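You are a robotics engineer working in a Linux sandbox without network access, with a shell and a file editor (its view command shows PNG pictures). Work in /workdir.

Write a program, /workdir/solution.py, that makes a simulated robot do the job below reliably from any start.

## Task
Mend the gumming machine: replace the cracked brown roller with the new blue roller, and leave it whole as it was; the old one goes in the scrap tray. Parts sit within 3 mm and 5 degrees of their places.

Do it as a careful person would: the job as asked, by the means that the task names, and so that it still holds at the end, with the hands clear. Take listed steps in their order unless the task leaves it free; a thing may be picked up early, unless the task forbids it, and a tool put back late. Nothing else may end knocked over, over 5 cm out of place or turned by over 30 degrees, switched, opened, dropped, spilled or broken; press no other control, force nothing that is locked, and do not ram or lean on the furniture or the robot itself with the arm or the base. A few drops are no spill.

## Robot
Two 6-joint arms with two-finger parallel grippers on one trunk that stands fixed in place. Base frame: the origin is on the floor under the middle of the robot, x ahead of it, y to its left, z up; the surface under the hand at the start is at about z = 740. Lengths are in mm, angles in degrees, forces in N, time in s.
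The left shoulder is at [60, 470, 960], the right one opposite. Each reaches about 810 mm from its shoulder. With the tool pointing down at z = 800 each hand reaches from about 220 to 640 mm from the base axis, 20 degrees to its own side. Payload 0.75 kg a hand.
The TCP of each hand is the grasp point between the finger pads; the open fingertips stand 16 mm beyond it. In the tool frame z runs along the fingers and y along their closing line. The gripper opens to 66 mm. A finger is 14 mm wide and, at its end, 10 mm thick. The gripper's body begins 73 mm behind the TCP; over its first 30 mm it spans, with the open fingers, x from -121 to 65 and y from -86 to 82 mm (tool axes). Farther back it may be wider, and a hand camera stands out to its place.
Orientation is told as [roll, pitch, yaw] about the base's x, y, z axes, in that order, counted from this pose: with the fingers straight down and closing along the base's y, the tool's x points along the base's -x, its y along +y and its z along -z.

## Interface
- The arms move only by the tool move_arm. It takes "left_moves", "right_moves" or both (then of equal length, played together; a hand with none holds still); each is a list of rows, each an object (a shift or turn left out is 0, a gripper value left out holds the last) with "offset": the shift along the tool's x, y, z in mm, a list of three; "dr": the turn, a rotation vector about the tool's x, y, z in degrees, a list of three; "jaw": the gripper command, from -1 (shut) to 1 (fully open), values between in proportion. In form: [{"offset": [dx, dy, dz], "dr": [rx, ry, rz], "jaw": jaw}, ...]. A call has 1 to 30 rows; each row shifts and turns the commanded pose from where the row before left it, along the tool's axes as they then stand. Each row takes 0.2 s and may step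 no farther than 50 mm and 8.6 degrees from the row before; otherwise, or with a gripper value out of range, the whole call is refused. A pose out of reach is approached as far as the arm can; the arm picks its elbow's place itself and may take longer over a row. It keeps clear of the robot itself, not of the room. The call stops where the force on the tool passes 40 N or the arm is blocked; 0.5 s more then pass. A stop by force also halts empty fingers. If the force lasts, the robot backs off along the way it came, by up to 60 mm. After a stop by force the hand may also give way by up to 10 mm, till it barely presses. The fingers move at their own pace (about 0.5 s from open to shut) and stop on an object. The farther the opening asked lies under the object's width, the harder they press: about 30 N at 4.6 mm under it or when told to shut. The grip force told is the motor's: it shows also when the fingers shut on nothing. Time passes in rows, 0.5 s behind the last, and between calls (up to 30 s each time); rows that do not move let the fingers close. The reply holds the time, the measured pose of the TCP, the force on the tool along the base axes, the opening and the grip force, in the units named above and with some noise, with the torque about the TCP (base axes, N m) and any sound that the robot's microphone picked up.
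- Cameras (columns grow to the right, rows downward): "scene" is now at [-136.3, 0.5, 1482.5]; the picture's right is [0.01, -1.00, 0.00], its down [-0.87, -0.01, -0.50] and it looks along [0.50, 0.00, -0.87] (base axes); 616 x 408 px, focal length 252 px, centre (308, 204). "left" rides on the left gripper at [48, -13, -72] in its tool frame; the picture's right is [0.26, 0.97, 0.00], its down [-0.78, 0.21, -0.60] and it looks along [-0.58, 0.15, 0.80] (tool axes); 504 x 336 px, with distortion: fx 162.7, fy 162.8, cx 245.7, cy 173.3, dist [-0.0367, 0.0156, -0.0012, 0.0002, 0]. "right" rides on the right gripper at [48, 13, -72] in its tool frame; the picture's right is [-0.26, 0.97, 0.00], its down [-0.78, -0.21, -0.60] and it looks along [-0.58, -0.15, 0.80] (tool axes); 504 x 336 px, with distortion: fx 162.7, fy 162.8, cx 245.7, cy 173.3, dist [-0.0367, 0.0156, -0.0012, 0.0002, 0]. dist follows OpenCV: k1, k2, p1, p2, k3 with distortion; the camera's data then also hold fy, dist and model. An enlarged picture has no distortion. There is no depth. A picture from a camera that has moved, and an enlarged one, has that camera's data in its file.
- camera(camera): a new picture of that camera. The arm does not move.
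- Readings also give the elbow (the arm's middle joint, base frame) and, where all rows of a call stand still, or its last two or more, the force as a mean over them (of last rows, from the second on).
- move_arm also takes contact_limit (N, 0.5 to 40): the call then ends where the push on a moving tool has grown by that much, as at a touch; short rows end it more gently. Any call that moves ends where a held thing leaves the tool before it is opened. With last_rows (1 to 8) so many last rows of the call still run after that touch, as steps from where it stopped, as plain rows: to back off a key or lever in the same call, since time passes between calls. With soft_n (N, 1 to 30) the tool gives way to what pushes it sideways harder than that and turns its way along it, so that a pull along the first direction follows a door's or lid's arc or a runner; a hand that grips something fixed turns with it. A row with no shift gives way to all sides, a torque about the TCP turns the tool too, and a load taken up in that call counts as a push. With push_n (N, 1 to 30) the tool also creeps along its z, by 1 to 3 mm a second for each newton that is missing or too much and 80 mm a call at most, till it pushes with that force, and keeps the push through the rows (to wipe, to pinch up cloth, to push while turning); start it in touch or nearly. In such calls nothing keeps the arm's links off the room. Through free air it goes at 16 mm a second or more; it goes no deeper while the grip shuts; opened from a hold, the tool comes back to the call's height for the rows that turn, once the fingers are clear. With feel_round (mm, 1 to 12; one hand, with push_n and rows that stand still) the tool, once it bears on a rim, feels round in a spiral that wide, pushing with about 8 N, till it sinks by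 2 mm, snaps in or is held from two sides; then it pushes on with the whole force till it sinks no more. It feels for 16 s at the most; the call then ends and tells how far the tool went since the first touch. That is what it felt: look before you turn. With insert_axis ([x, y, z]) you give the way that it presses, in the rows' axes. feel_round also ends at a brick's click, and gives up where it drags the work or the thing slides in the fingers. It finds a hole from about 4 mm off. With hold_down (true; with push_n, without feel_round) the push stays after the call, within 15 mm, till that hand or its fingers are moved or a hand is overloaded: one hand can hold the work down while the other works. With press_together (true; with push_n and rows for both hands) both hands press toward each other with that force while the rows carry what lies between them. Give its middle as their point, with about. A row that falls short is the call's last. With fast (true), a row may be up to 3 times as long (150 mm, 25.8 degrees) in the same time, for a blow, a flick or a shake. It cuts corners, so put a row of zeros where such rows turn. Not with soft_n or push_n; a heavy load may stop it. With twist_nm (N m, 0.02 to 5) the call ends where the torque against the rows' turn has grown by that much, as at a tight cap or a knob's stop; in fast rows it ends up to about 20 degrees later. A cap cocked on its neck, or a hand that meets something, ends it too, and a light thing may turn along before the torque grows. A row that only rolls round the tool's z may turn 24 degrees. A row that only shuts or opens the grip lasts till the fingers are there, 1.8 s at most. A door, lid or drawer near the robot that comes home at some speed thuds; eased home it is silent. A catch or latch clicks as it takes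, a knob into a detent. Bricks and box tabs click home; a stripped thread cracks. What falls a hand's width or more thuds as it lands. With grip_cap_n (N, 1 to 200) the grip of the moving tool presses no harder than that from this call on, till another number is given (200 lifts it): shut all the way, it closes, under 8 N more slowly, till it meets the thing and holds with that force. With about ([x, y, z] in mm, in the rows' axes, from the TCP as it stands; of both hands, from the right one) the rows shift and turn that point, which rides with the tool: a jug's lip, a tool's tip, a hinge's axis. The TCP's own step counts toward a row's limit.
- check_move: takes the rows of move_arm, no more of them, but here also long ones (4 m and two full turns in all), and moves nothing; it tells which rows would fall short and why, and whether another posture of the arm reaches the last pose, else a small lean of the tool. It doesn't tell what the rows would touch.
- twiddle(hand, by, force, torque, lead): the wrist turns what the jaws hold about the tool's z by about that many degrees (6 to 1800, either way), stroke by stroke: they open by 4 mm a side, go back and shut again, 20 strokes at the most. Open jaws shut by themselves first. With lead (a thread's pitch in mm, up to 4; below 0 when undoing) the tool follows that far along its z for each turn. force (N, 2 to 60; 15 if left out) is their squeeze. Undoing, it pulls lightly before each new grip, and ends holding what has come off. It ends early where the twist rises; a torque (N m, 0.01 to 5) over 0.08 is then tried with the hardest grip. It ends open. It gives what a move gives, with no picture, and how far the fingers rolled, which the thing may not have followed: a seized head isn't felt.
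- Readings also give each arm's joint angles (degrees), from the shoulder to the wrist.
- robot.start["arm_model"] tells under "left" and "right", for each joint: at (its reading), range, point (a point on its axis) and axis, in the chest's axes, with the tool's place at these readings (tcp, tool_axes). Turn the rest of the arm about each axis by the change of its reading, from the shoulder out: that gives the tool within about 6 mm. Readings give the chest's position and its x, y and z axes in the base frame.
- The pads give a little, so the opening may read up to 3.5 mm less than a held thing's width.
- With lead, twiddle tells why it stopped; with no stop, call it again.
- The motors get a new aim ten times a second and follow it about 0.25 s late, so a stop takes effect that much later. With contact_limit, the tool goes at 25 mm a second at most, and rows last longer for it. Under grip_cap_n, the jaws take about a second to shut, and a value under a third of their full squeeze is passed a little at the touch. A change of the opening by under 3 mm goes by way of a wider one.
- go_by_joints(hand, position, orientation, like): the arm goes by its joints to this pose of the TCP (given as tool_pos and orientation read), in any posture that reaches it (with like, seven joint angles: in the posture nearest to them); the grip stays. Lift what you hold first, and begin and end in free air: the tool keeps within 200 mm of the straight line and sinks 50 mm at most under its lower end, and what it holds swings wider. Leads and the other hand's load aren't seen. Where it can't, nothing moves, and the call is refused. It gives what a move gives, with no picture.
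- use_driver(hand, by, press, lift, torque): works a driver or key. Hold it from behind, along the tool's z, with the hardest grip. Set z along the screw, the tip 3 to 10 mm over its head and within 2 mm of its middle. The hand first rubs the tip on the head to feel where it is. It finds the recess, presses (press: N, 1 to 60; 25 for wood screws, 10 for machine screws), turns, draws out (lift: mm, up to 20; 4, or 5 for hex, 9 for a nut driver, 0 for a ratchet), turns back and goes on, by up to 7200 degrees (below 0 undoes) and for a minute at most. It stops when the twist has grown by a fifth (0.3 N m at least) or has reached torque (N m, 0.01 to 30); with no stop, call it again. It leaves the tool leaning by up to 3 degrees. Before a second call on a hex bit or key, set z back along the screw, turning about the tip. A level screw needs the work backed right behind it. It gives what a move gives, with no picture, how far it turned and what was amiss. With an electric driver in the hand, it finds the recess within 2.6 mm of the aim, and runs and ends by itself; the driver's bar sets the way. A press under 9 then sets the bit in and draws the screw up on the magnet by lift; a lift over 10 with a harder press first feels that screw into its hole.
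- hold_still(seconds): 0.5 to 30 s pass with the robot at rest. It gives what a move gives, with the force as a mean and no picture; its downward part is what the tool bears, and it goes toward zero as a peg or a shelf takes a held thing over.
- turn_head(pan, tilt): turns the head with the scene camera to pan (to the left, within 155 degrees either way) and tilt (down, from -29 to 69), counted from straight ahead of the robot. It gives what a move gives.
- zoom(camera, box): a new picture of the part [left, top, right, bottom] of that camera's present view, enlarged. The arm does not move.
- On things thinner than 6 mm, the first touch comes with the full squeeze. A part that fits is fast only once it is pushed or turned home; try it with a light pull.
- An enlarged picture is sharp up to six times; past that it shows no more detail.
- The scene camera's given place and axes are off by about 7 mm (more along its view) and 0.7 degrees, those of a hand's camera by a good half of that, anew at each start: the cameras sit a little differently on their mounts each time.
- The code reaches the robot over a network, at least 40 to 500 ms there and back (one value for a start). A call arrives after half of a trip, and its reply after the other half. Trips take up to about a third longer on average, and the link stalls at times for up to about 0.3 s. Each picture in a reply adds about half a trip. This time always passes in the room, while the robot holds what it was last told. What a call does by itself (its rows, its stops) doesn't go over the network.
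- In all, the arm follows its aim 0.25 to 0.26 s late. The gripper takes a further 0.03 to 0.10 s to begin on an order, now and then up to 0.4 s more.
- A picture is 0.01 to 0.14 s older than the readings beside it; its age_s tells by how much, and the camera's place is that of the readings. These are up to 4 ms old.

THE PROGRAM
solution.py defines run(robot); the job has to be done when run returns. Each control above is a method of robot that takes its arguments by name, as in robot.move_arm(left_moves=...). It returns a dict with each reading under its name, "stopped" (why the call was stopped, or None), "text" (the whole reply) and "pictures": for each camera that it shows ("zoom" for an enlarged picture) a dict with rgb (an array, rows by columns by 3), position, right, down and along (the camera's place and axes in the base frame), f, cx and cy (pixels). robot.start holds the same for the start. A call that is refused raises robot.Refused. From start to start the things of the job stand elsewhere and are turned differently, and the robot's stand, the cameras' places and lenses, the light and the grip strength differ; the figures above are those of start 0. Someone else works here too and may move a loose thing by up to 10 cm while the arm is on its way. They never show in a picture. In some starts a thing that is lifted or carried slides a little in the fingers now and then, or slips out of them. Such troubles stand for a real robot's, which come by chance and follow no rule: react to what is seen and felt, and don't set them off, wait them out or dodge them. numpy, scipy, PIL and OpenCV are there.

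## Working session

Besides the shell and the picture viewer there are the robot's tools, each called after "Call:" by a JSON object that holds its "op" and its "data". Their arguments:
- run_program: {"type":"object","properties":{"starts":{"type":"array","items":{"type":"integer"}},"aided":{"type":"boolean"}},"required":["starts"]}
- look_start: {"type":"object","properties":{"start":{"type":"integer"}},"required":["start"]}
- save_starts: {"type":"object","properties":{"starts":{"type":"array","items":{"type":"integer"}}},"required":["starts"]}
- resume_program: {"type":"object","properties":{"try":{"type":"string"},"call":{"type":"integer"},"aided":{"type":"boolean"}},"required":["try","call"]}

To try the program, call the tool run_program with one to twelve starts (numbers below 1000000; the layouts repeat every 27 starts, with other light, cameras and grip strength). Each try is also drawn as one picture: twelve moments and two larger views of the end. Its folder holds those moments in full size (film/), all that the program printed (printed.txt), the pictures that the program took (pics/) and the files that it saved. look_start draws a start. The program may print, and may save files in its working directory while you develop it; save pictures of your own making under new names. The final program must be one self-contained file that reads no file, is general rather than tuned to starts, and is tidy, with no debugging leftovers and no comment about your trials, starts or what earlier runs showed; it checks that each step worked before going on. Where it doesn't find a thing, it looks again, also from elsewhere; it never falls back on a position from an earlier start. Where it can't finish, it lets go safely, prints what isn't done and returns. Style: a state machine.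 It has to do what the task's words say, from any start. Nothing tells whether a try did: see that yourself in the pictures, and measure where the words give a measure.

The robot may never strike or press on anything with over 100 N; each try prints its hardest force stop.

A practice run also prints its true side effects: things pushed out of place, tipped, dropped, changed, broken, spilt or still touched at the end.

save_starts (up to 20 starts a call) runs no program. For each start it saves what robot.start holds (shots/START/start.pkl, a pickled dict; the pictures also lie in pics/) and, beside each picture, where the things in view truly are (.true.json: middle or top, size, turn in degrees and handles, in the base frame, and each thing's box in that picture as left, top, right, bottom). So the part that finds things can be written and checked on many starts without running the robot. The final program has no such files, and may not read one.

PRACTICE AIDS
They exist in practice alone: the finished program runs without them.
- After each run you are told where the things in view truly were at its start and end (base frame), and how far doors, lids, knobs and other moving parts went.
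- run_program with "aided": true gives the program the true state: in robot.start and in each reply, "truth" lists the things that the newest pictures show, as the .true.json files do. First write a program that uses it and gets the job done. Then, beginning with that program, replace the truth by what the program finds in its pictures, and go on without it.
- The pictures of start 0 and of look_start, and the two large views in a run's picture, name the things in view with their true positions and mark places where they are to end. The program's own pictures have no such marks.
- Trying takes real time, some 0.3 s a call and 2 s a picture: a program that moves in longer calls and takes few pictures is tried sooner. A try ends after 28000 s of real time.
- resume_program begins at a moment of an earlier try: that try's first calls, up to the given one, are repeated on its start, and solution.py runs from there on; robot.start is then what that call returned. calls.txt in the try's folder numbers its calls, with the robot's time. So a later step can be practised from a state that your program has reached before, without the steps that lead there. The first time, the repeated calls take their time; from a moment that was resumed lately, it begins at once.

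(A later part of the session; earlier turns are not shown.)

Call:
{"op": "run_program", "data": {"starts": [40,41,43,28,44,45,46,54], "aided": true}}

```text
start 40: the program ran to its end; ended at 615 s after 231 calls; force stops 0; side effects: gm keeper0 is still touched; picture: runs/022_start40/film.png
truly, at the start (base frame, mm): new blue roller middle [388.0, 167.0, 767.0], turned -156.0 degrees; steel roller middle [452.0, -105.0, 819.0], turned -90.0 degrees; gum pipe middle [452.0, -105.0, 853.0], turned -90.0 degrees; keeper cap middle [452.0, 0.0, 874.0], turned -90.0 degrees; keeper cap middle [452.0, -210.0, 874.0], turned -90.0 degrees; cracked brown roller middle [452.0, -105.0, 786.0], turned -90.0 degrees; scrap top [454.0, -395.0, 744.0], turned -88.0 degrees; roller rest middle [412.0, 149.0, 750.0], turned -72.0 degrees; scrap tray middle [454.0, -395.0, 757.0], turned -88.0 degrees
truly, at the end (base frame, mm): new blue roller middle [388.0, 167.0, 767.0], turned -156.0 degrees; steel roller middle [452.0, -105.0, 819.0], turned -90.0 degrees; gum pipe middle [452.0, -105.0, 853.0], turned -90.0 degrees; keeper cap middle [108.0, 74.0, 159.0], turned -178.0 degrees; keeper cap middle [452.0, -210.0, 874.0], turned -90.0 degrees; cracked brown roller middle [452.0, -105.0, 786.0], turned -90.0 degrees; scrap top [454.0, -395.0, 744.0], turned -88.0 degrees; test plate middle [377.0, -583.0, 749.0], turned -90.0 degrees; scrap tray middle [454.0, -395.0, 757.0], turned -88.0 degrees; head clamp bar middle [502.0, -583.0, 746.0], turned -90.0 degrees
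carry: dropped on purpose
search: not found: left cap
search: not found: left cap
search: not found: left cap
search: not found: left cap
search: not found: left cap
search: not found: left cap
Not done: the brown roller, the blue roller, the left cap
calls 231 cpu 172

start 41: the program ran to its end; ended at 1063 s after 665 calls; force stops 1, the hardest at 61 N; side effects: none; picture: runs/022_start41/film.png
truly, at the start (base frame, mm): new blue roller middle [521.0, 183.0, 758.0], turned -156.0 degrees; steel roller middle [452.0, -5.0, 819.0], turned -90.0 degrees; gum pipe middle [452.0, -5.0, 853.0], turned -90.0 degrees; keeper cap middle [452.0, 100.0, 874.0], turned -90.0 degrees; keeper cap middle [452.0, -110.0, 874.0], turned -90.0 degrees; cracked brown roller middle [452.0, -5.0, 786.0], turned -90.0 degrees; scrap top [430.0, -256.0, 744.0], turned -104.0 degrees; roller rest middle [426.0, 291.0, 750.0], turned -75.0 degrees; scrap tray middle [430.0, -256.0, 757.0], turned -104.0 degrees
truly, at the end (base frame, mm): new blue roller middle [451.0, -6.0, 786.0], turned 90.0 degrees; steel roller middle [453.0, -6.0, 818.0], turned -90.0 degrees; gum pipe middle [452.0, -4.0, 853.0], turned -90.0 degrees; keeper cap middle [452.0, 100.0, 874.0], turned -90.0 degrees; keeper cap middle [452.0, -110.0, 874.0], turned -91.0 degrees; cracked brown roller middle [430.0, -256.0, 762.0], turned -14.0 degrees; scrap top [431.0, -256.0, 744.0], turned -104.0 degrees; test plate middle [377.0, -483.0, 749.0], turned -90.0 degrees; roller rest middle [427.0, 291.0, 750.0], turned -75.0 degrees; head clamp bar middle [502.0, -483.0, 746.0], turned -90.0 degrees; scrap tray middle [431.0, -256.0, 757.0], turned -104.0 degrees
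carry: dropped on purpose
carry: dropped on purpose
reach: stopped in row 8 (right hand): the force on the tool passed its limit at 61 N (the readings are from after the stop); the commanded pose is now the measured one
The machine is whole again with the blue roller in it, and the brown one is in the scrap tray.
calls 665 cpu 242

start 43: the program ran to its end; ended at 919 s after 619 calls; force stops 0; side effects: none; picture: runs/022_start43/film.png
truly, at the start (base frame, mm): new blue roller middle [419.0, 235.0, 770.0], turned -106.0 degrees; steel roller middle [452.0, -105.0, 819.0], turned -90.0 degrees; gum pipe middle [452.0, -105.0, 853.0], turned -90.0 degrees; keeper cap middle [452.0, 0.0, 874.0], turned -90.0 degrees; keeper cap middle [452.0, -210.0, 874.0], turned -90.0 degrees; cracked brown roller middle [452.0, -105.0, 786.0], turned -90.0 degrees; scrap top [450.0, -352.0, 744.0], turned -91.0 degrees; scrap tray middle [450.0, -352.0, 757.0], turned -91.0 degrees; roller rest middle [491.0, 214.0, 750.0], turned -106.0 degrees
truly, at the end (base frame, mm): new blue roller middle [451.0, -106.0, 786.0], turned -90.0 degrees; steel roller middle [452.0, -105.0, 818.0], turned -90.0 degrees; gum pipe middle [452.0, -104.0, 853.0], turned -90.0 degrees; keeper cap middle [452.0, 0.0, 874.0], turned -89.0 degrees; keeper cap middle [452.0, -210.0, 874.0], turned -90.0 degrees; cracked brown roller middle [449.0, -338.0, 762.0], turned 179.0 degrees; scrap top [451.0, -351.0, 744.0], turned -91.0 degrees; test plate middle [377.0, -583.0, 749.0], turned -90.0 degrees; scrap tray middle [451.0, -351.0, 757.0], turned -91.0 degrees; head clamp bar middle [502.0, -583.0, 746.0], turned -90.0 degrees
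carry: dropped on purpose
The machine is whole again with the blue roller in it, and the brown one is in the scrap tray.
calls 619 cpu 214

start 28: the program ran to its end; ended at 881 s after 228 calls; force stops 0; side effects: none; picture: runs/022_start28/film.png
truly, at the start (base frame, mm): new blue roller middle [370.0, 186.0, 759.0], turned -96.0 degrees; steel roller middle [452.0, 45.0, 819.0], turned -90.0 degrees; gum pipe middle [452.0, 45.0, 853.0], turned -90.0 degrees; keeper cap middle [452.0, 150.0, 874.0], turned -90.0 degrees; keeper cap middle [452.0, -60.0, 874.0], turned -90.0 degrees; cracked brown roller middle [452.0, 45.0, 786.0], turned -90.0 degrees; scrap top [462.0, -211.0, 744.0], turned -102.0 degrees; roller rest middle [468.0, 353.0, 750.0], turned -96.0 degrees; scrap tray middle [462.0, -211.0, 757.0], turned -102.0 degrees
truly, at the end (base frame, mm): new blue roller middle [370.0, 186.0, 759.0], turned -96.0 degrees; steel roller middle [452.0, 45.0, 819.0], turned -90.0 degrees; gum pipe middle [427.0, 40.0, 879.0], turned -88.0 degrees; keeper cap middle [461.0, 210.0, 752.0], turned -89.0 degrees; keeper cap middle [453.0, -313.0, 752.0], turned -90.0 degrees; cracked brown roller middle [452.0, 45.0, 786.0], turned -90.0 degrees; scrap top [462.0, -211.0, 744.0], turned -102.0 degrees; test plate middle [377.0, -433.0, 749.0], turned -90.0 degrees; roller rest middle [468.0, 353.0, 750.0], turned -96.0 degrees; head clamp bar middle [502.0, -433.0, 746.0], turned -90.0 degrees; tail clamp bar middle [557.0, -455.0, 747.0], turned -90.0 degrees
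carry: dropped on purpose
choose: no way is free to go on with the pipe
choose: no way is free to go on with the pipe
choose: no way is free to go on with the pipe
choose: no way is free to go on with the pipe
choose: no way is free to go on with the pipe
choose: no way is free to go on with the pipe
Not done: the brown roller, the blue roller, the pipe, the left cap, the right cap
calls 228 cpu 651

start 44: the program ran to its end; ended at 2265 s after 1002 calls; force stops 0; side effects: none; picture: runs/022_start44/film.png
truly, at the start (base frame, mm): new blue roller middle [452.0, 314.0, 767.0], turned 175.0 degrees; steel roller middle [402.0, -5.0, 819.0], turned -90.0 degrees; gum pipe middle [402.0, -5.0, 853.0], turned -90.0 degrees; keeper cap middle [402.0, 100.0, 874.0], turned -90.0 degrees; keeper cap middle [402.0, -110.0, 874.0], turned -90.0 degrees; cracked brown roller middle [402.0, -5.0, 786.0], turned -90.0 degrees; scrap top [413.0, -282.0, 744.0], turned -90.0 degrees; roller rest middle [421.0, 308.0, 750.0], turned -96.0 degrees; scrap tray middle [413.0, -282.0, 757.0], turned -90.0 degrees; leaflet middle [710.0, 47.0, 873.0], turned -81.0 degrees
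truly, at the end (base frame, mm): new blue roller middle [402.0, -5.0, 786.0], turned 90.0 degrees; steel roller middle [402.0, -4.0, 818.0], turned -90.0 degrees; gum pipe middle [402.0, -4.0, 853.0], turned -90.0 degrees; keeper cap middle [117.0, 125.0, 58.0], turned 61.0 degrees; keeper cap middle [377.0, -325.0, 756.0], turned 87.0 degrees; cracked brown roller middle [410.0, -270.0, 762.0], turned 180.0 degrees; scrap top [414.0, -282.0, 744.0], turned -90.0 degrees; test plate middle [327.0, -483.0, 749.0], turned -90.0 degrees; roller rest middle [421.0, 309.0, 750.0], turned -96.0 degrees; head clamp bar middle [452.0, -483.0, 746.0], turned -90.0 degrees; scrap tray middle [414.0, -282.0, 757.0], turned -90.0 degrees; tail clamp bar middle [507.0, -505.0, 747.0], turned -90.0 degrees
carry: dropped on purpose
carry: dropped on purpose
search: not found: right cap
search: not found: right cap
search: not found: right cap
search: not found: right cap
search: not found: right cap
Not done: the left cap, the right cap
calls 1002 cpu 1029

start 45: the program ran to its end; ended at 1265 s after 652 calls; force stops 0; side effects: none; picture: runs/022_start45/film.png
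truly, at the start (base frame, mm): new blue roller middle [454.0, 225.0, 767.0], turned 24.0 degrees; steel roller middle [452.0, -5.0, 819.0], turned -90.0 degrees; gum pipe middle [452.0, -5.0, 853.0], turned -90.0 degrees; keeper cap middle [452.0, 100.0, 874.0], turned -90.0 degrees; keeper cap middle [452.0, -110.0, 874.0], turned -90.0 degrees; cracked brown roller middle [452.0, -5.0, 786.0], turned -90.0 degrees; scrap top [500.0, -231.0, 744.0], turned -92.0 degrees; roller rest middle [470.0, 246.0, 750.0], turned -73.0 degrees; scrap tray middle [500.0, -231.0, 757.0], turned -92.0 degrees
truly, at the end (base frame, mm): new blue roller middle [452.0, -5.0, 786.0], turned -90.0 degrees; steel roller middle [453.0, -4.0, 818.0], turned -90.0 degrees; gum pipe middle [452.0, -4.0, 853.0], turned -90.0 degrees; keeper cap middle [452.0, 100.0, 874.0], turned -90.0 degrees; keeper cap middle [452.0, -110.0, 874.0], turned -90.0 degrees; cracked brown roller middle [499.0, -230.0, 762.0], turned 178.0 degrees; scrap top [501.0, -231.0, 744.0], turned -92.0 degrees; test plate middle [377.0, -483.0, 749.0], turned -90.0 degrees; head clamp bar middle [502.0, -483.0, 746.0], turned -90.0 degrees; tail clamp bar middle [557.0, -505.0, 747.0], turned -90.0 degrees
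carry: dropped on purpose
reach: the left cap isn't where it was
choose: no way is free to go on with the left cap
The machine is whole again with the blue roller in it, and the brown one is in the scrap tray.
calls 652 cpu 268

start 46: the program ran to its end; ended at 841 s after 542 calls; force stops 0; side effects: none; picture: runs/022_start46/film.png
truly, at the start (base frame, mm): new blue roller middle [367.0, 178.0, 770.0], turned -74.0 degrees; steel roller middle [452.0, -105.0, 819.0], turned -90.0 degrees; gum pipe middle [452.0, -105.0, 853.0], turned -90.0 degrees; keeper cap middle [452.0, 0.0, 874.0], turned -90.0 degrees; keeper cap middle [452.0, -210.0, 874.0], turned -90.0 degrees; cracked brown roller middle [452.0, -105.0, 786.0], turned -90.0 degrees; scrap top [441.0, -331.0, 744.0], turned -90.0 degrees; scrap tray middle [441.0, -331.0, 757.0], turned -90.0 degrees; roller rest middle [440.0, 198.0, 750.0], turned -74.0 degrees
truly, at the end (base frame, mm): new blue roller middle [451.0, -106.0, 786.0], turned 90.0 degrees; steel roller middle [452.0, -104.0, 818.0], turned -90.0 degrees; gum pipe middle [452.0, -106.0, 853.0], turned -90.0 degrees; keeper cap middle [452.0, 0.0, 874.0], turned -90.0 degrees; keeper cap middle [452.0, -210.0, 874.0], turned -90.0 degrees; cracked brown roller middle [443.0, -341.0, 762.0], turned 0.0 degrees; scrap top [441.0, -331.0, 744.0], turned -90.0 degrees; test plate middle [377.0, -583.0, 749.0], turned -90.0 degrees; scrap tray middle [441.0, -331.0, 757.0], turned -90.0 degrees; head clamp bar middle [502.0, -583.0, 746.0], turned -90.0 degrees
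carry: dropped on purpose
The machine is whole again with the blue roller in it, and the brown one is in the scrap tray.
calls 542 cpu 213

start 54: the program ran to its end; ended at 1430 s after 654 calls; force stops 0; side effects: gm keeper0 on the floor; picture: runs/022_start54/film.png
truly, at the start (base frame, mm): new blue roller middle [527.0, 152.0, 770.0], turned -99.0 degrees; steel roller middle [552.0, -155.0, 819.0], turned -90.0 degrees; gum pipe middle [552.0, -155.0, 853.0], turned -90.0 degrees; keeper cap middle [552.0, -50.0, 874.0], turned -90.0 degrees; keeper cap middle [552.0, -260.0, 874.0], turned -90.0 degrees; cracked brown roller middle [552.0, -155.0, 786.0], turned -90.0 degrees; scrap top [560.0, -373.0, 744.0], turned -95.0 degrees; scrap tray middle [560.0, -373.0, 757.0], turned -95.0 degrees; test plate middle [477.0, -633.0, 749.0], turned -90.0 degrees; head clamp bar middle [602.0, -633.0, 746.0], turned -90.0 degrees
truly, at the end (base frame, mm): new blue roller middle [552.0, -155.0, 786.0], turned -90.0 degrees; steel roller middle [552.0, -154.0, 818.0], turned -90.0 degrees; gum pipe middle [552.0, -155.0, 853.0], turned -90.0 degrees; keeper cap middle [175.0, -340.0, 12.0], turned -130.0 degrees; keeper cap middle [414.0, -484.0, 752.0], turned -90.0 degrees; cracked brown roller middle [559.0, -380.0, 762.0], turned 175.0 degrees; scrap top [562.0, -373.0, 744.0], turned -95.0 degrees
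carry: dropped on purpose
carry: dropped on purpose
search: not found: left cap
search: not found: left cap
search: not found: left cap
search: not found: left cap
search: not found: left cap
Not done: the left cap, the right cap
calls 654 cpu 338
```

```bash
cd /workdir/dev; ls -la *.py *.sh | head -100; wc -l p*.py; cat mk.sh; cat lg.sh; cat ev.sh
```

```text
-rw-r--r-- 1 agent agent  1018 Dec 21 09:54 a12.py
-rw-r--r-- 1 agent agent   881 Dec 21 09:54 a13.py
-rw-r--r-- 1 agent agent  1448 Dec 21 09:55 a14.py
-rw-r--r-- 1 agent agent  1528 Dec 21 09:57 a15.py
-rw-r--r-- 1 agent agent   881 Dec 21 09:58 a16.py
-rw-r--r-- 1 agent agent  1149 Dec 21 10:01 a17.py
-rw-r--r-- 1 agent agent  1609 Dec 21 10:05 a18.py
-rw-r--r-- 1 agent agent  1383 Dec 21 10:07 a19.py
-rw-r--r-- 1 agent agent   870 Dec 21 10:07 a20.py
-rw-r--r-- 1 agent agent  1560 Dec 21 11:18 a21.py
-rw-r--r-- 1 agent agent   677 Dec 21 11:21 a22.py
-rw-r--r-- 1 agent agent  1377 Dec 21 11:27 a23.py
-rw-r--r-- 1 agent agent  2070 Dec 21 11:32 a24.py
-rw-r--r-- 1 agent agent   566 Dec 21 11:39 a25.py
-rw-r--r-- 1 agent agent   584 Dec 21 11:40 a26.py
-rw-r--r-- 1 agent agent   753 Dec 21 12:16 a27.py
-rw-r--r-- 1 agent agent  1256 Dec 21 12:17 a28.py
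-rw-r--r-- 1 agent agent  1134 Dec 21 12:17 a29.py
-rw-r--r-- 1 agent agent  1902 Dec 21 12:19 a30.py
-rw-r--r-- 1 agent agent  1190 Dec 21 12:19 a31.py
-rw-r--r-- 1 agent agent  1411 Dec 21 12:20 a32.py
-rw-r--r-- 1 agent agent   500 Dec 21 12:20 a33.py
-rw-r--r-- 1 agent agent   934 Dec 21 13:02 a34.py
-rw-r--r-- 1 agent agent   737 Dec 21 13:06 a35.py
-rw-r--r-- 1 agent agent  1436 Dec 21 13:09 a36.py
-rw-r--r-- 1 agent agent   673 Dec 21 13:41 a37.py
-rw-r--r-- 1 agent agent   706 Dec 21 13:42 a38.py
-rw-r--r-- 1 agent agent   873 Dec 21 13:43 a39.py
-rw-r--r-- 1 agent agent   857 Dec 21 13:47 a40.py
-rw-r--r-- 1 agent agent   347 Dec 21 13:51 a41.py
-rw-r--r-- 1 agent agent  2745 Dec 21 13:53 a42.py
-rw-r--r-- 1 agent agent  1400 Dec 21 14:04 a43.py
-rw-r--r-- 1 agent agent   601 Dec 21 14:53 a44.py
-rw-r--r-- 1 agent agent   468 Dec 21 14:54 a45.py
-rw-r--r-- 1 agent agent   116 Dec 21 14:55 a46.py
-rw-r--r-- 1 agent agent  1060 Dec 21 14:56 a47.py
-rw-r--r-- 1 agent agent  1490 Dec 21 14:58 a48.py
-rw-r--r-- 1 agent agent  1158 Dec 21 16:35 a49.py
-rw-r--r-- 1 agent agent  1505 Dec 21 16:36 a50.py
-rw-r--r-- 1 agent agent   401 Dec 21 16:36 a51.py
-rw-r--r-- 1 agent agent   590 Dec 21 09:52 an11.py
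-rw-r--r-- 1 agent agent  1650 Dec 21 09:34 an7.py
-rw-r--r-- 1 agent agent  1141 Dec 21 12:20 armdata.py
-rw-r--r-- 1 agent agent  4383 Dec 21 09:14 base.py
-rw-r--r-- 1 agent agent  1737 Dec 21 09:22 bundle.py
-rw-r--r-- 1 agent agent  6622 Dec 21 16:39 devlog.py
-rw-r--r-- 1 agent agent   297 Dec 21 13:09 ed.py
-rwxr-xr-x 1 agent agent   841 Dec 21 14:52 ev.sh
-rw-r--r-- 1 agent agent  4302 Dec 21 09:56 exp10.py
-rw-r--r-- 1 agent agent   759 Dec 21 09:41 exp8.py
-rw-r--r-- 1 agent agent  1204 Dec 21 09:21 fit0.py
-rw-r--r-- 1 agent agent  2523 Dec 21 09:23 fit_finger.py
-rw-r--r-- 1 agent agent   745 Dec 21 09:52 fs.py
-rw-r--r-- 1 agent agent    34 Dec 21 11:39 guards.py
-rw-r--r-- 1 agent agent   808 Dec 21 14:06 inject.py
-rw-r--r-- 1 agent agent   851 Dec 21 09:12 kin.py
-rwxr-xr-x 1 agent agent   311 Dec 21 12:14 lg.sh
-rw-r--r-- 1 agent agent  1117 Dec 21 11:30 maps.py
-rwxr-xr-x 1 agent agent   225 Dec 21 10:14 mk.sh
-rw-r--r-- 1 agent agent  1783 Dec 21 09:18 models0.py
-rw-r--r-- 1 agent agent   896 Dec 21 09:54 off.py
-rw-r--r-- 1 agent agent   959 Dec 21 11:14 off2.py
-rw-r--r-- 1 agent agent  1265 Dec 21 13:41 off3.py
-rw-r--r-- 1 agent agent  1208 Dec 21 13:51 off4.py
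-rw-r--r-- 1 agent agent  1647 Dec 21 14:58 p1_geometry.py
-rw-r--r-- 1 agent agent  5998 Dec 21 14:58 p2_shapes.py
-rw-r--r-- 1 agent agent  6319 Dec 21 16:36 p3_models.py
-rw-r--r-- 1 agent agent 15656 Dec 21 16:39 p4_vision.py
-rw-r--r-- 1 agent agent  7889 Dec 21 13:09 p5_arm.py
-rw-r--r-- 1 agent agent  7695 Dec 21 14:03 p6_hand.py
-rw-r--r-- 1 agent agent 27104 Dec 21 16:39 p7_world.py
-rw-r--r-- 1 agent agent 14712 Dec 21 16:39 p8_plan.py
-rw-r--r-- 1 agent agent 16514 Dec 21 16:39 p9_job.py
-rw-r--r-- 1 agent agent  1087 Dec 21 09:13 sheet.py
-rw-r--r-- 1 agent agent    23 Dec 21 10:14 stop_choose.py
-rw-r--r-- 1 agent agent   770 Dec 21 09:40 top.py
-rw-r--r-- 1 agent agent  2104 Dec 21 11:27 util.py
    75 p1_geometry.py
   112 p2_shapes.py
   127 p3_models.py
   280 p4_vision.py
   164 p5_arm.py
   154 p6_hand.py
   458 p7_world.py
   235 p8_plan.py
   333 p9_job.py
  1938 total
#!/bin/sh
cd /workdir/dev; cat p1_geometry.py p2_shapes.py p3_models.py p4_vision.py p5_arm.py p6_hand.py p7_world.py p8_plan.py p9_job.py "$@" > ../solution.py; cd /tmp; python -c "exec(open('/workdir/solution.py').read())"
#!/bin/sh
# lg.sh run start : the state lines of a log
grep -E "^[0-9]+ ([A-Z]| move)" /workdir/runs/$(printf %03d $1)_start$2/log.txt | sed -E "s/\('([a-z ]+)', '([a-z]+)'\)//; s/ +/ /g" | awk '/CHOOSE|SETBACK|STOP/{printf "\n"} /GRASP|LIFT|CARRY|RELEASE|HEARD|CHOOSE/{next} {printf "%s| ", $0}' | cut -c1-330
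#!/bin/sh
# ev.sh run start : moves, setbacks and the poses of parts after setbacks
python - "$@" <<'PY'
import sys,re
L=open('/workdir/runs/%03d_start%s/log.txt'%(int(sys.argv[1]),sys.argv[2])).read().split('\n')
lo=int(sys.argv[3]) if len(sys.argv)>3 else 0; name=None; show=False; out=[]
for l in L:
    l=re.sub(' +',' ',l)
    if not re.match(r'\d+ ',l) or int(l.split()[0])<lo: continue
    m=re.match(r'(\d+) move ([a-z ]+?) (left|right) cost (\S+) (take.*) \S+s$',l)
    if m: name=m[2]; out.append(('\n' if show else ' | ')+f'{m[1]} {name} {m[3][0].upper()} {m[4]}'+(' '+m[5]+'\n' if show else '')); show=False
    elif 'INJECTED' in l or 'SETBACK' in l and 'purpose' not in l: out.append('\n'+l[:95]); show=True
    elif show and name and re.match(r'\d+ pose '+name,l): out.append('\n'+l)
print(re.sub('\n+','\n',''.join(out)))
PY
```

```bash
cd /workdir/dev; cat p9_job.py
```

```text
# ---------------------------------------------------------------- the job

MOST_MOVES, MOST_SETBACKS = 50, 20


class Job:
    """A state machine: each state is a method that does one step, checks it and returns the next state."""

    def __init__(self, robot):
        self.robot = robot
        self.hands = {side: Hand(robot, side) for side in ('left', 'right')}
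        self.world = World(robot, self.hands)
        self.move, self.booked, self.regrip = None, {}, False
        self.put_in, self.doubted, self.unchecked = set(), set(), None
        self.moves = self.setbacks = self.tries = 0

    def run(self):
        state = self.prepare
        while state:
            try:
                state = state()
            except (Setback, self.robot.Refused) as trouble:
                print(f'{state.__name__}: {trouble}')
                self.setbacks += 1
                state = None if state == self.give_up else self.give_up if self.setbacks > MOST_SETBACKS + 1 else self.recover

    # ------------------------------------------------------------ helpers

    def travel(self, hand, goal, pace=35, opening=None):
        """Goes up, and then across to a pose or to over it."""
        above = cruising(hand.tool)
        hand.go(above, *hand.swing(above, cruising(goal)), pace=pace, opening=opening)

    def withdraw(self, hand):
        """Takes a hand out of the scene camera's way. A loaded one stays over the bench."""
        home = pose((240, -hand.sign * 470, 1060), POINTING_DOWN)
        if hand.held:
            yaws = np.arange(-180, 180, 15)
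            spot = apply(self.world.poses['machine'], (-120, -hand.sign * 280, CRUISE - BENCH))
            homes = np.array([pose(spot, turn(Z * yaw) @ hand.tool[:3, :3]) for yaw in yaws])
            home = homes[np.argmin(hand.strain(homes) + 0.005 * np.abs(yaws))]
        if np.linalg.norm(hand.tool[:3, 3] - home[:3, 3]) > 40:
            self.travel(hand, home, 28 if hand.held else 45)

    def check_hold(self):
        if not self.move.hand.holds(self.move.name, self.move.grip):
            raise Setback(f"the {self.move.name} isn't between the fingers")

    def above_place(self, height):
        return shifted(self.move.place @ inv(self.move.hand.grip), Z * height)

    def seating(self):
        return bool(np.linalg.norm(self.move.place[:3, 3] - self.world.seat(self.move.name)[:3, 3]) < 1)

    def entry_height(self):
        """How far over its seat a part hangs just clear of the posts."""
        part = PARTS[self.move.name]
        return POST_TOP + 3 + {'roller': 8, 'pipe': 9, 'cap': 12}[part.kind] - part.seat[2, 3]

    def look_at_load(self, *others):
        self.check_hold()
        return self.world.look(self.move.hand, (self.move.name, *others), self.seating())

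    def disturbed(self):
        """Whether one of the loose things seems to have been moved. Each may raise that doubt once in a move."""
        world = self.world
        wide = world.snap('scene', WORK_AREA, 1)
        moved = {name for name in world.loose() if name in world.poses and name not in (*self.doubted, self.move.name)
                 and not (name == 'brown roller' and world.done(name)) and not world.stayed(name, wide)}
        self.doubted |= moved
        return bool(moved)

    def missing(self):
        return [name for name in ('tray', *PARTS) if name not in self.world.poses]

    # ------------------------------------------------------------ states that find things

    def prepare(self):
        for hand in self.hands.values():
            self.withdraw(hand)
        for pan, tilt in ((0, 50), (-12, 44), (12, 56)):
            self.world.turn_head(pan, tilt)
            if 'machine' in self.world.poses or self.world.find_machine():
                return self.calibrate
        print("The gumming machine isn't to be seen.")
        return self.give_up

    def calibrate(self):
        """Each hand's camera looks at its own fingers, for its place on the hand, and at the machine, for the arm's errors."""
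        world = self.world
        for hand in self.hands.values():
            for aside, height in ((190, 250), (150, 230), (230, 220)):
                if not hand.calibrated:
                    goal = world.poses['machine'] @ pose((-40, -hand.sign * aside, height), turn(Z * 90 * hand.sign) @ POINTING_DOWN)
                    self.travel(hand, hand.within_reach(goal, 570), opening=66)
                    hand.calibrated = world.find_mount(hand) and world.look(hand).get('machine', 0) > 0.38
            self.withdraw(hand)
            if not hand.calibrated:
                raise Setback(f"the {hand.side} camera doesn't make out its fingers and the machine")
        return self.survey

    def survey(self):
        """With the hands out of the way: are the things where they were left? If not, where?"""
        world = self.world
        for hand in self.hands.values():
            self.withdraw(hand)
        seated = [name for name in PARTS if name in self.put_in and world.in_machine(name)]
        if seated and not world.holder():
            close = world.snap('scene', world.corners('machine'))
            for name in seated:
                if name == self.unchecked and not world.inspect(name, close):
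                    del world.poses[name]
                elif kind_of(name) == 'roller':
                    world.end_play(name, close)
        wide = world.snap('scene', WORK_AREA, 1)
        for name in world.loose():
            scrapped = name == 'brown roller' and name != self.unchecked and world.done(name)
            if not scrapped and not (world.holder() and name in world.poses and world.stayed(name, wide)):
                world.relocate(name, wide, name == self.unchecked)
        self.unchecked = None
        if not world.holder():
            world.map_bench(wide)
        return self.search if self.missing() else self.choose

    def search(self):
        """Looks for what is missing from other places, with the hands' cameras."""
        world = self.world
        for ahead, aside in ((-60, 130), (-60, 300), (60, 200), (-170, 200)):
            for hand in self.hands.values():
                goal = world.poses['machine'] @ pose((ahead, -hand.sign * aside, 240), turn(Z * 60 * hand.sign) @ POINTING_DOWN)
                if self.missing() and not hand.held:
                    self.travel(hand, hand.within_reach(goal, 570))
                    wide = world.snap(hand.side, CELLS[::30, ::30].reshape(-1, 3))
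                    for name in self.missing():
                        world.find(name, wide)
                    self.withdraw(hand)
        if self.missing():
            raise Setback('not found: ' + ', '.join(self.missing()))
        return self.choose

    # ------------------------------------------------------------ states that move a part

    def choose(self):
        """The next part that isn't where it belongs goes there, once those that lie over it are laid aside."""
        world = self.world
        task, holder = world.next_part(), world.holder()
        if task is None:
            print('The machine is whole again with the blue roller in it, and the brown one is in the scrap tray.')
            return None
        self.moves += 1
        if self.moves > MOST_MOVES:
            return self.give_up
        over = [other for other in PARTS if world.covers(other, task)]
        name = holder.held if holder else max(over, key=lambda other: round(world.poses[other][2, 3] / 10), default=task)
        self.regrip |= not holder and world.tumbled(name)
        self.move = plan(world, name, name == task and not over and not self.regrip, self.booked)
        if self.move is None:
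            raise Setback(f'no way is free to go on with the {name}')
        return self.carry if holder else self.reach

    def reach(self):
        """Brings the open hand over the part, looking on the way."""
        name, hand, world = self.move.name, self.move.hand, self.world
        hold, planned = self.move.taken @ self.move.grip, world.poses[name]
        for other in self.hands.values():
            if other is not hand:
                self.withdraw(other)
        self.travel(hand, backed_off(planned @ hold, 70), opening=max(self.move.opening, LOOKING_WIDTH))
        if hand.tool[2, 3] > (planned @ hold)[2, 3] + 100:
            world.look(hand)
        seated = world.seated(name)
        for distance in (70, 30, 28):
            hand.go_exactly(backed_off(world.poses[name] @ hold, distance), 3, 2)
            before = inv(hand.tool) @ world.poses[name]
            if world.look(hand, () if seated else (name,)).get(name, 0) < 0.3:
                del world.poses[name]
                raise Setback(f"the {name} isn't where it was")
            if np.linalg.norm(gap(planned, world.poses[name]) * LEVER) > 8:
                return self.choose
            if distance < 50 and np.linalg.norm(unstep(inv(before) @ inv(hand.tool) @ world.poses[name]) * LEVER) < 2.5:
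                break
        if not seated and kind_of(name) != 'cap' and world.slid(name, world.hand_view(hand)):
            return self.choose
        return self.survey if not seated and self.disturbed() else self.grasp

    def grasp(self):
        name, hand = self.move.name, self.move.hand
        tool = self.world.poses[name] @ self.move.taken @ self.move.grip
        hand.send([hand.aim], self.move.opening)
        hand.go(backed_off(tool, 5), pace=10)
        hand.settle(hand.as_read(backed_off(tool, 5)), 1.5, 3)
        hand.creep(tool, 3, 5)
        hand.send([hand.aim] * 2, 0)
        self.check_hold()
        found, planned = inv(hand.tool) @ self.world.poses[name], inv(self.move.grip)
        hand.load(name, pose(found[:3, 3] * (1, 0, 1) + planned[:3, 3] * Y, planned[:3, :3]))
        return self.lift

    def lift(self):
        name, hand, world = self.move.name, self.move.hand, self.world
        world.now()
        height = 12
        if world.in_machine(name):
            height = max(world.seat(name)[2, 3] + self.entry_height() - world.poses[name][2, 3], 0) + 3
        if not hand.draw_up(shifted(hand.tool, Z * height)):
            raise Setback(f"the {name} doesn't come free")
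        hand.go(cruising(shifted(hand.tool, Z * 10)), pace=20)
        self.check_hold()
        return self.carry

    def carry(self):
        """Brings the part over its place, and looks how it sits in the hand and whether the place is as it was."""
        name, hand, world = self.move.name, self.move.hand, self.world
        above, grip = self.above_place(self.entry_height() + 25 if self.seating() else 55), hand.grip
        self.travel(hand, above, 28)
        hand.go(above, pace=28)
        under = {other: world.poses[other] for other in ('tray', 'rest') if world.lies_on(self.move.place, other)}
        support = self.look_at_load(*under)
        for other, before in under.items():
            if support.get(other, 0) < 0.3 and other not in self.doubted:
                self.doubted.add(other)
                return self.survey
            self.move = self.move._replace(place=world.poses[other] @ inv(before) @ self.move.place)
        if self.seating() and kind_of(name) != 'cap' and world.slid(name, world.load_view(hand)):
            self.look_at_load()
        if np.linalg.norm(gap(grip, hand.grip) * LEVER) > 12 or not self.seating() and self.disturbed():
            return self.survey
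        self.tries = 0
        return self.align if self.seating() else self.lay

    def lay(self):
        """Sets the part down by feel. A place where it meets something too early counts as taken."""
        name, hand = self.move.name, self.move.hand
        hand.go(self.above_place(20), pace=12)
        hand.settle(hand.as_read(self.above_place(20)), 2, 3)
        if hand.creep(self.above_place(6), 4) and hand.creep(self.above_place(-15), PARTS[name].weight + 1.5, 3):
            raise Setback(f'nothing bears the {name}')
        if hand.tool[2, 3] > self.above_place(8)[2, 3]:
            self.world.avoid(self.move.place)
            raise Setback(f'something is in the way of the {name}')
        return self.release

    def align(self):
        """Hangs the part just over the slots."""
        name, hand = self.move.name, self.move.hand
        ends = np.outer(BOTH, Y) * (10 if kind_of(name) == 'cap' else 105)
        allowed = {'roller': (2.2, 1.2, 3), 'pipe': (1.1, 1, 2.5), 'cap': (1, 1.4, 2.5)}[kind_of(name)]
        for _ in range(5):
            hand.go_exactly(self.above_place(self.entry_height()), 0.9, 6)
            self.look_at_load()
            misses = apply(inv(shifted(self.move.place, Z * self.entry_height())) @ self.world.poses[name], ends) - ends
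            if np.all(np.abs(misses) < allowed):
                break
        return self.insert

    def insert(self):
        """Lowers a rod till it bears, or presses a cap till it clicks. What catches on the way is lifted for another try."""
        name, hand = self.move.name, self.move.hand
        part, entry = PARTS[name], self.entry_height()
        hand.heard.clear()
        if part.kind == 'cap':
            aside = Y * (0, 1.5, -1.5)[self.tries % 3]
            if hand.creep(shifted(self.above_place(entry - 6.5), aside), 2.5, 3):
                hand.creep(shifted(self.above_place(-12), aside), 14, 3, 'snap')
            home = hand.has_heard('snap')
        else:
            home = hand.creep(self.above_place(entry - 8), part.weight + 2.5, 3) and hand.creep(self.above_place(7), part.weight + 6)
            if home:
                hand.settle(hand.as_read(self.above_place(7)), 0.9, 4)
                home = not hand.creep(self.above_place(-8), part.weight + 3, 3)
                home &= part.kind == 'roller' or hand.tool[2, 3] < self.above_place(4)[2, 3]
        self.check_hold()
        if home or not hand.draw_up(self.above_place(entry + 3)):
            return self.release
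        self.tries += 1
        if self.tries > 2:
            self.regrip = True
            raise Setback(f"the {name} doesn't go in")
        self.look_at_load()
        return self.align

    def release(self):
        name, hand, world = self.move.name, self.move.hand, self.world
        world.now()
        free = (0, kind_of(name) != 'cap', 0, 0, 0, 0) if self.seating() else (1, 1, 0, 0, 0, 1)
        left = bridged(self.move.place, gap(self.move.place, world.poses[name]) * free)
        hand.let_go(self.move.opening)
        world.poses[name] = rod_pose(left[:3, 3], left[:3, 1]) if kind_of(name) == 'roller' else left
        self.put_in = self.put_in | {name} if self.seating() else self.put_in - {name}
        self.doubted, self.regrip, self.unchecked = set(), False, name
        hand.go(backed_off(hand.tool, 35), pace=10)
        return self.survey

    # ------------------------------------------------------------ states after a setback

    def recover(self):
        """Gets the hands free and up, and forgets the place of a part that has left the fingers."""
        for hand in self.hands.values():
            hand.relax()
            if hand.held and not hand.holds(hand.held, inv(hand.grip)):
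                del self.world.poses[hand.held]
                hand.load(None, None)
            if hand.held and not hand.draw_up(cruising(hand.tool)):
                self.world.now()
                hand.let_go(self.move.opening)
            if not hand.held and self.move and hand is self.move.hand:
                hand.relax(self.move.opening)
                hand.go(backed_off(hand.tool, 35), pace=10)
        if self.setbacks >= MOST_SETBACKS:
            return self.give_up
        return self.survey if all(hand.calibrated for hand in self.hands.values()) else self.prepare

    def give_up(self):
        """Sets down what is held, and takes the hands away."""
        print('Not done: ' + ', '.join(f'the {name}' for name in PARTS if not self.world.done(name)))
        hand = self.world.holder()
        if hand:
            self.move = plan(self.world, hand.held, False, {})
            if self.move:
                self.travel(hand, self.above_place(55), 28)
                hand.go(self.above_place(30), pace=20)
            hand.creep(shifted(hand.tool, Z * (BENCH - hand.tool[2, 3])), PARTS[hand.held].weight + 2, 4)
            hand.let_go(PARTS[hand.held].width + 12)
            hand.go(backed_off(hand.tool, 35), pace=10)
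        for hand in self.hands.values():
            self.withdraw(hand)
        return None


def run(robot):
    Job(robot).run()
```

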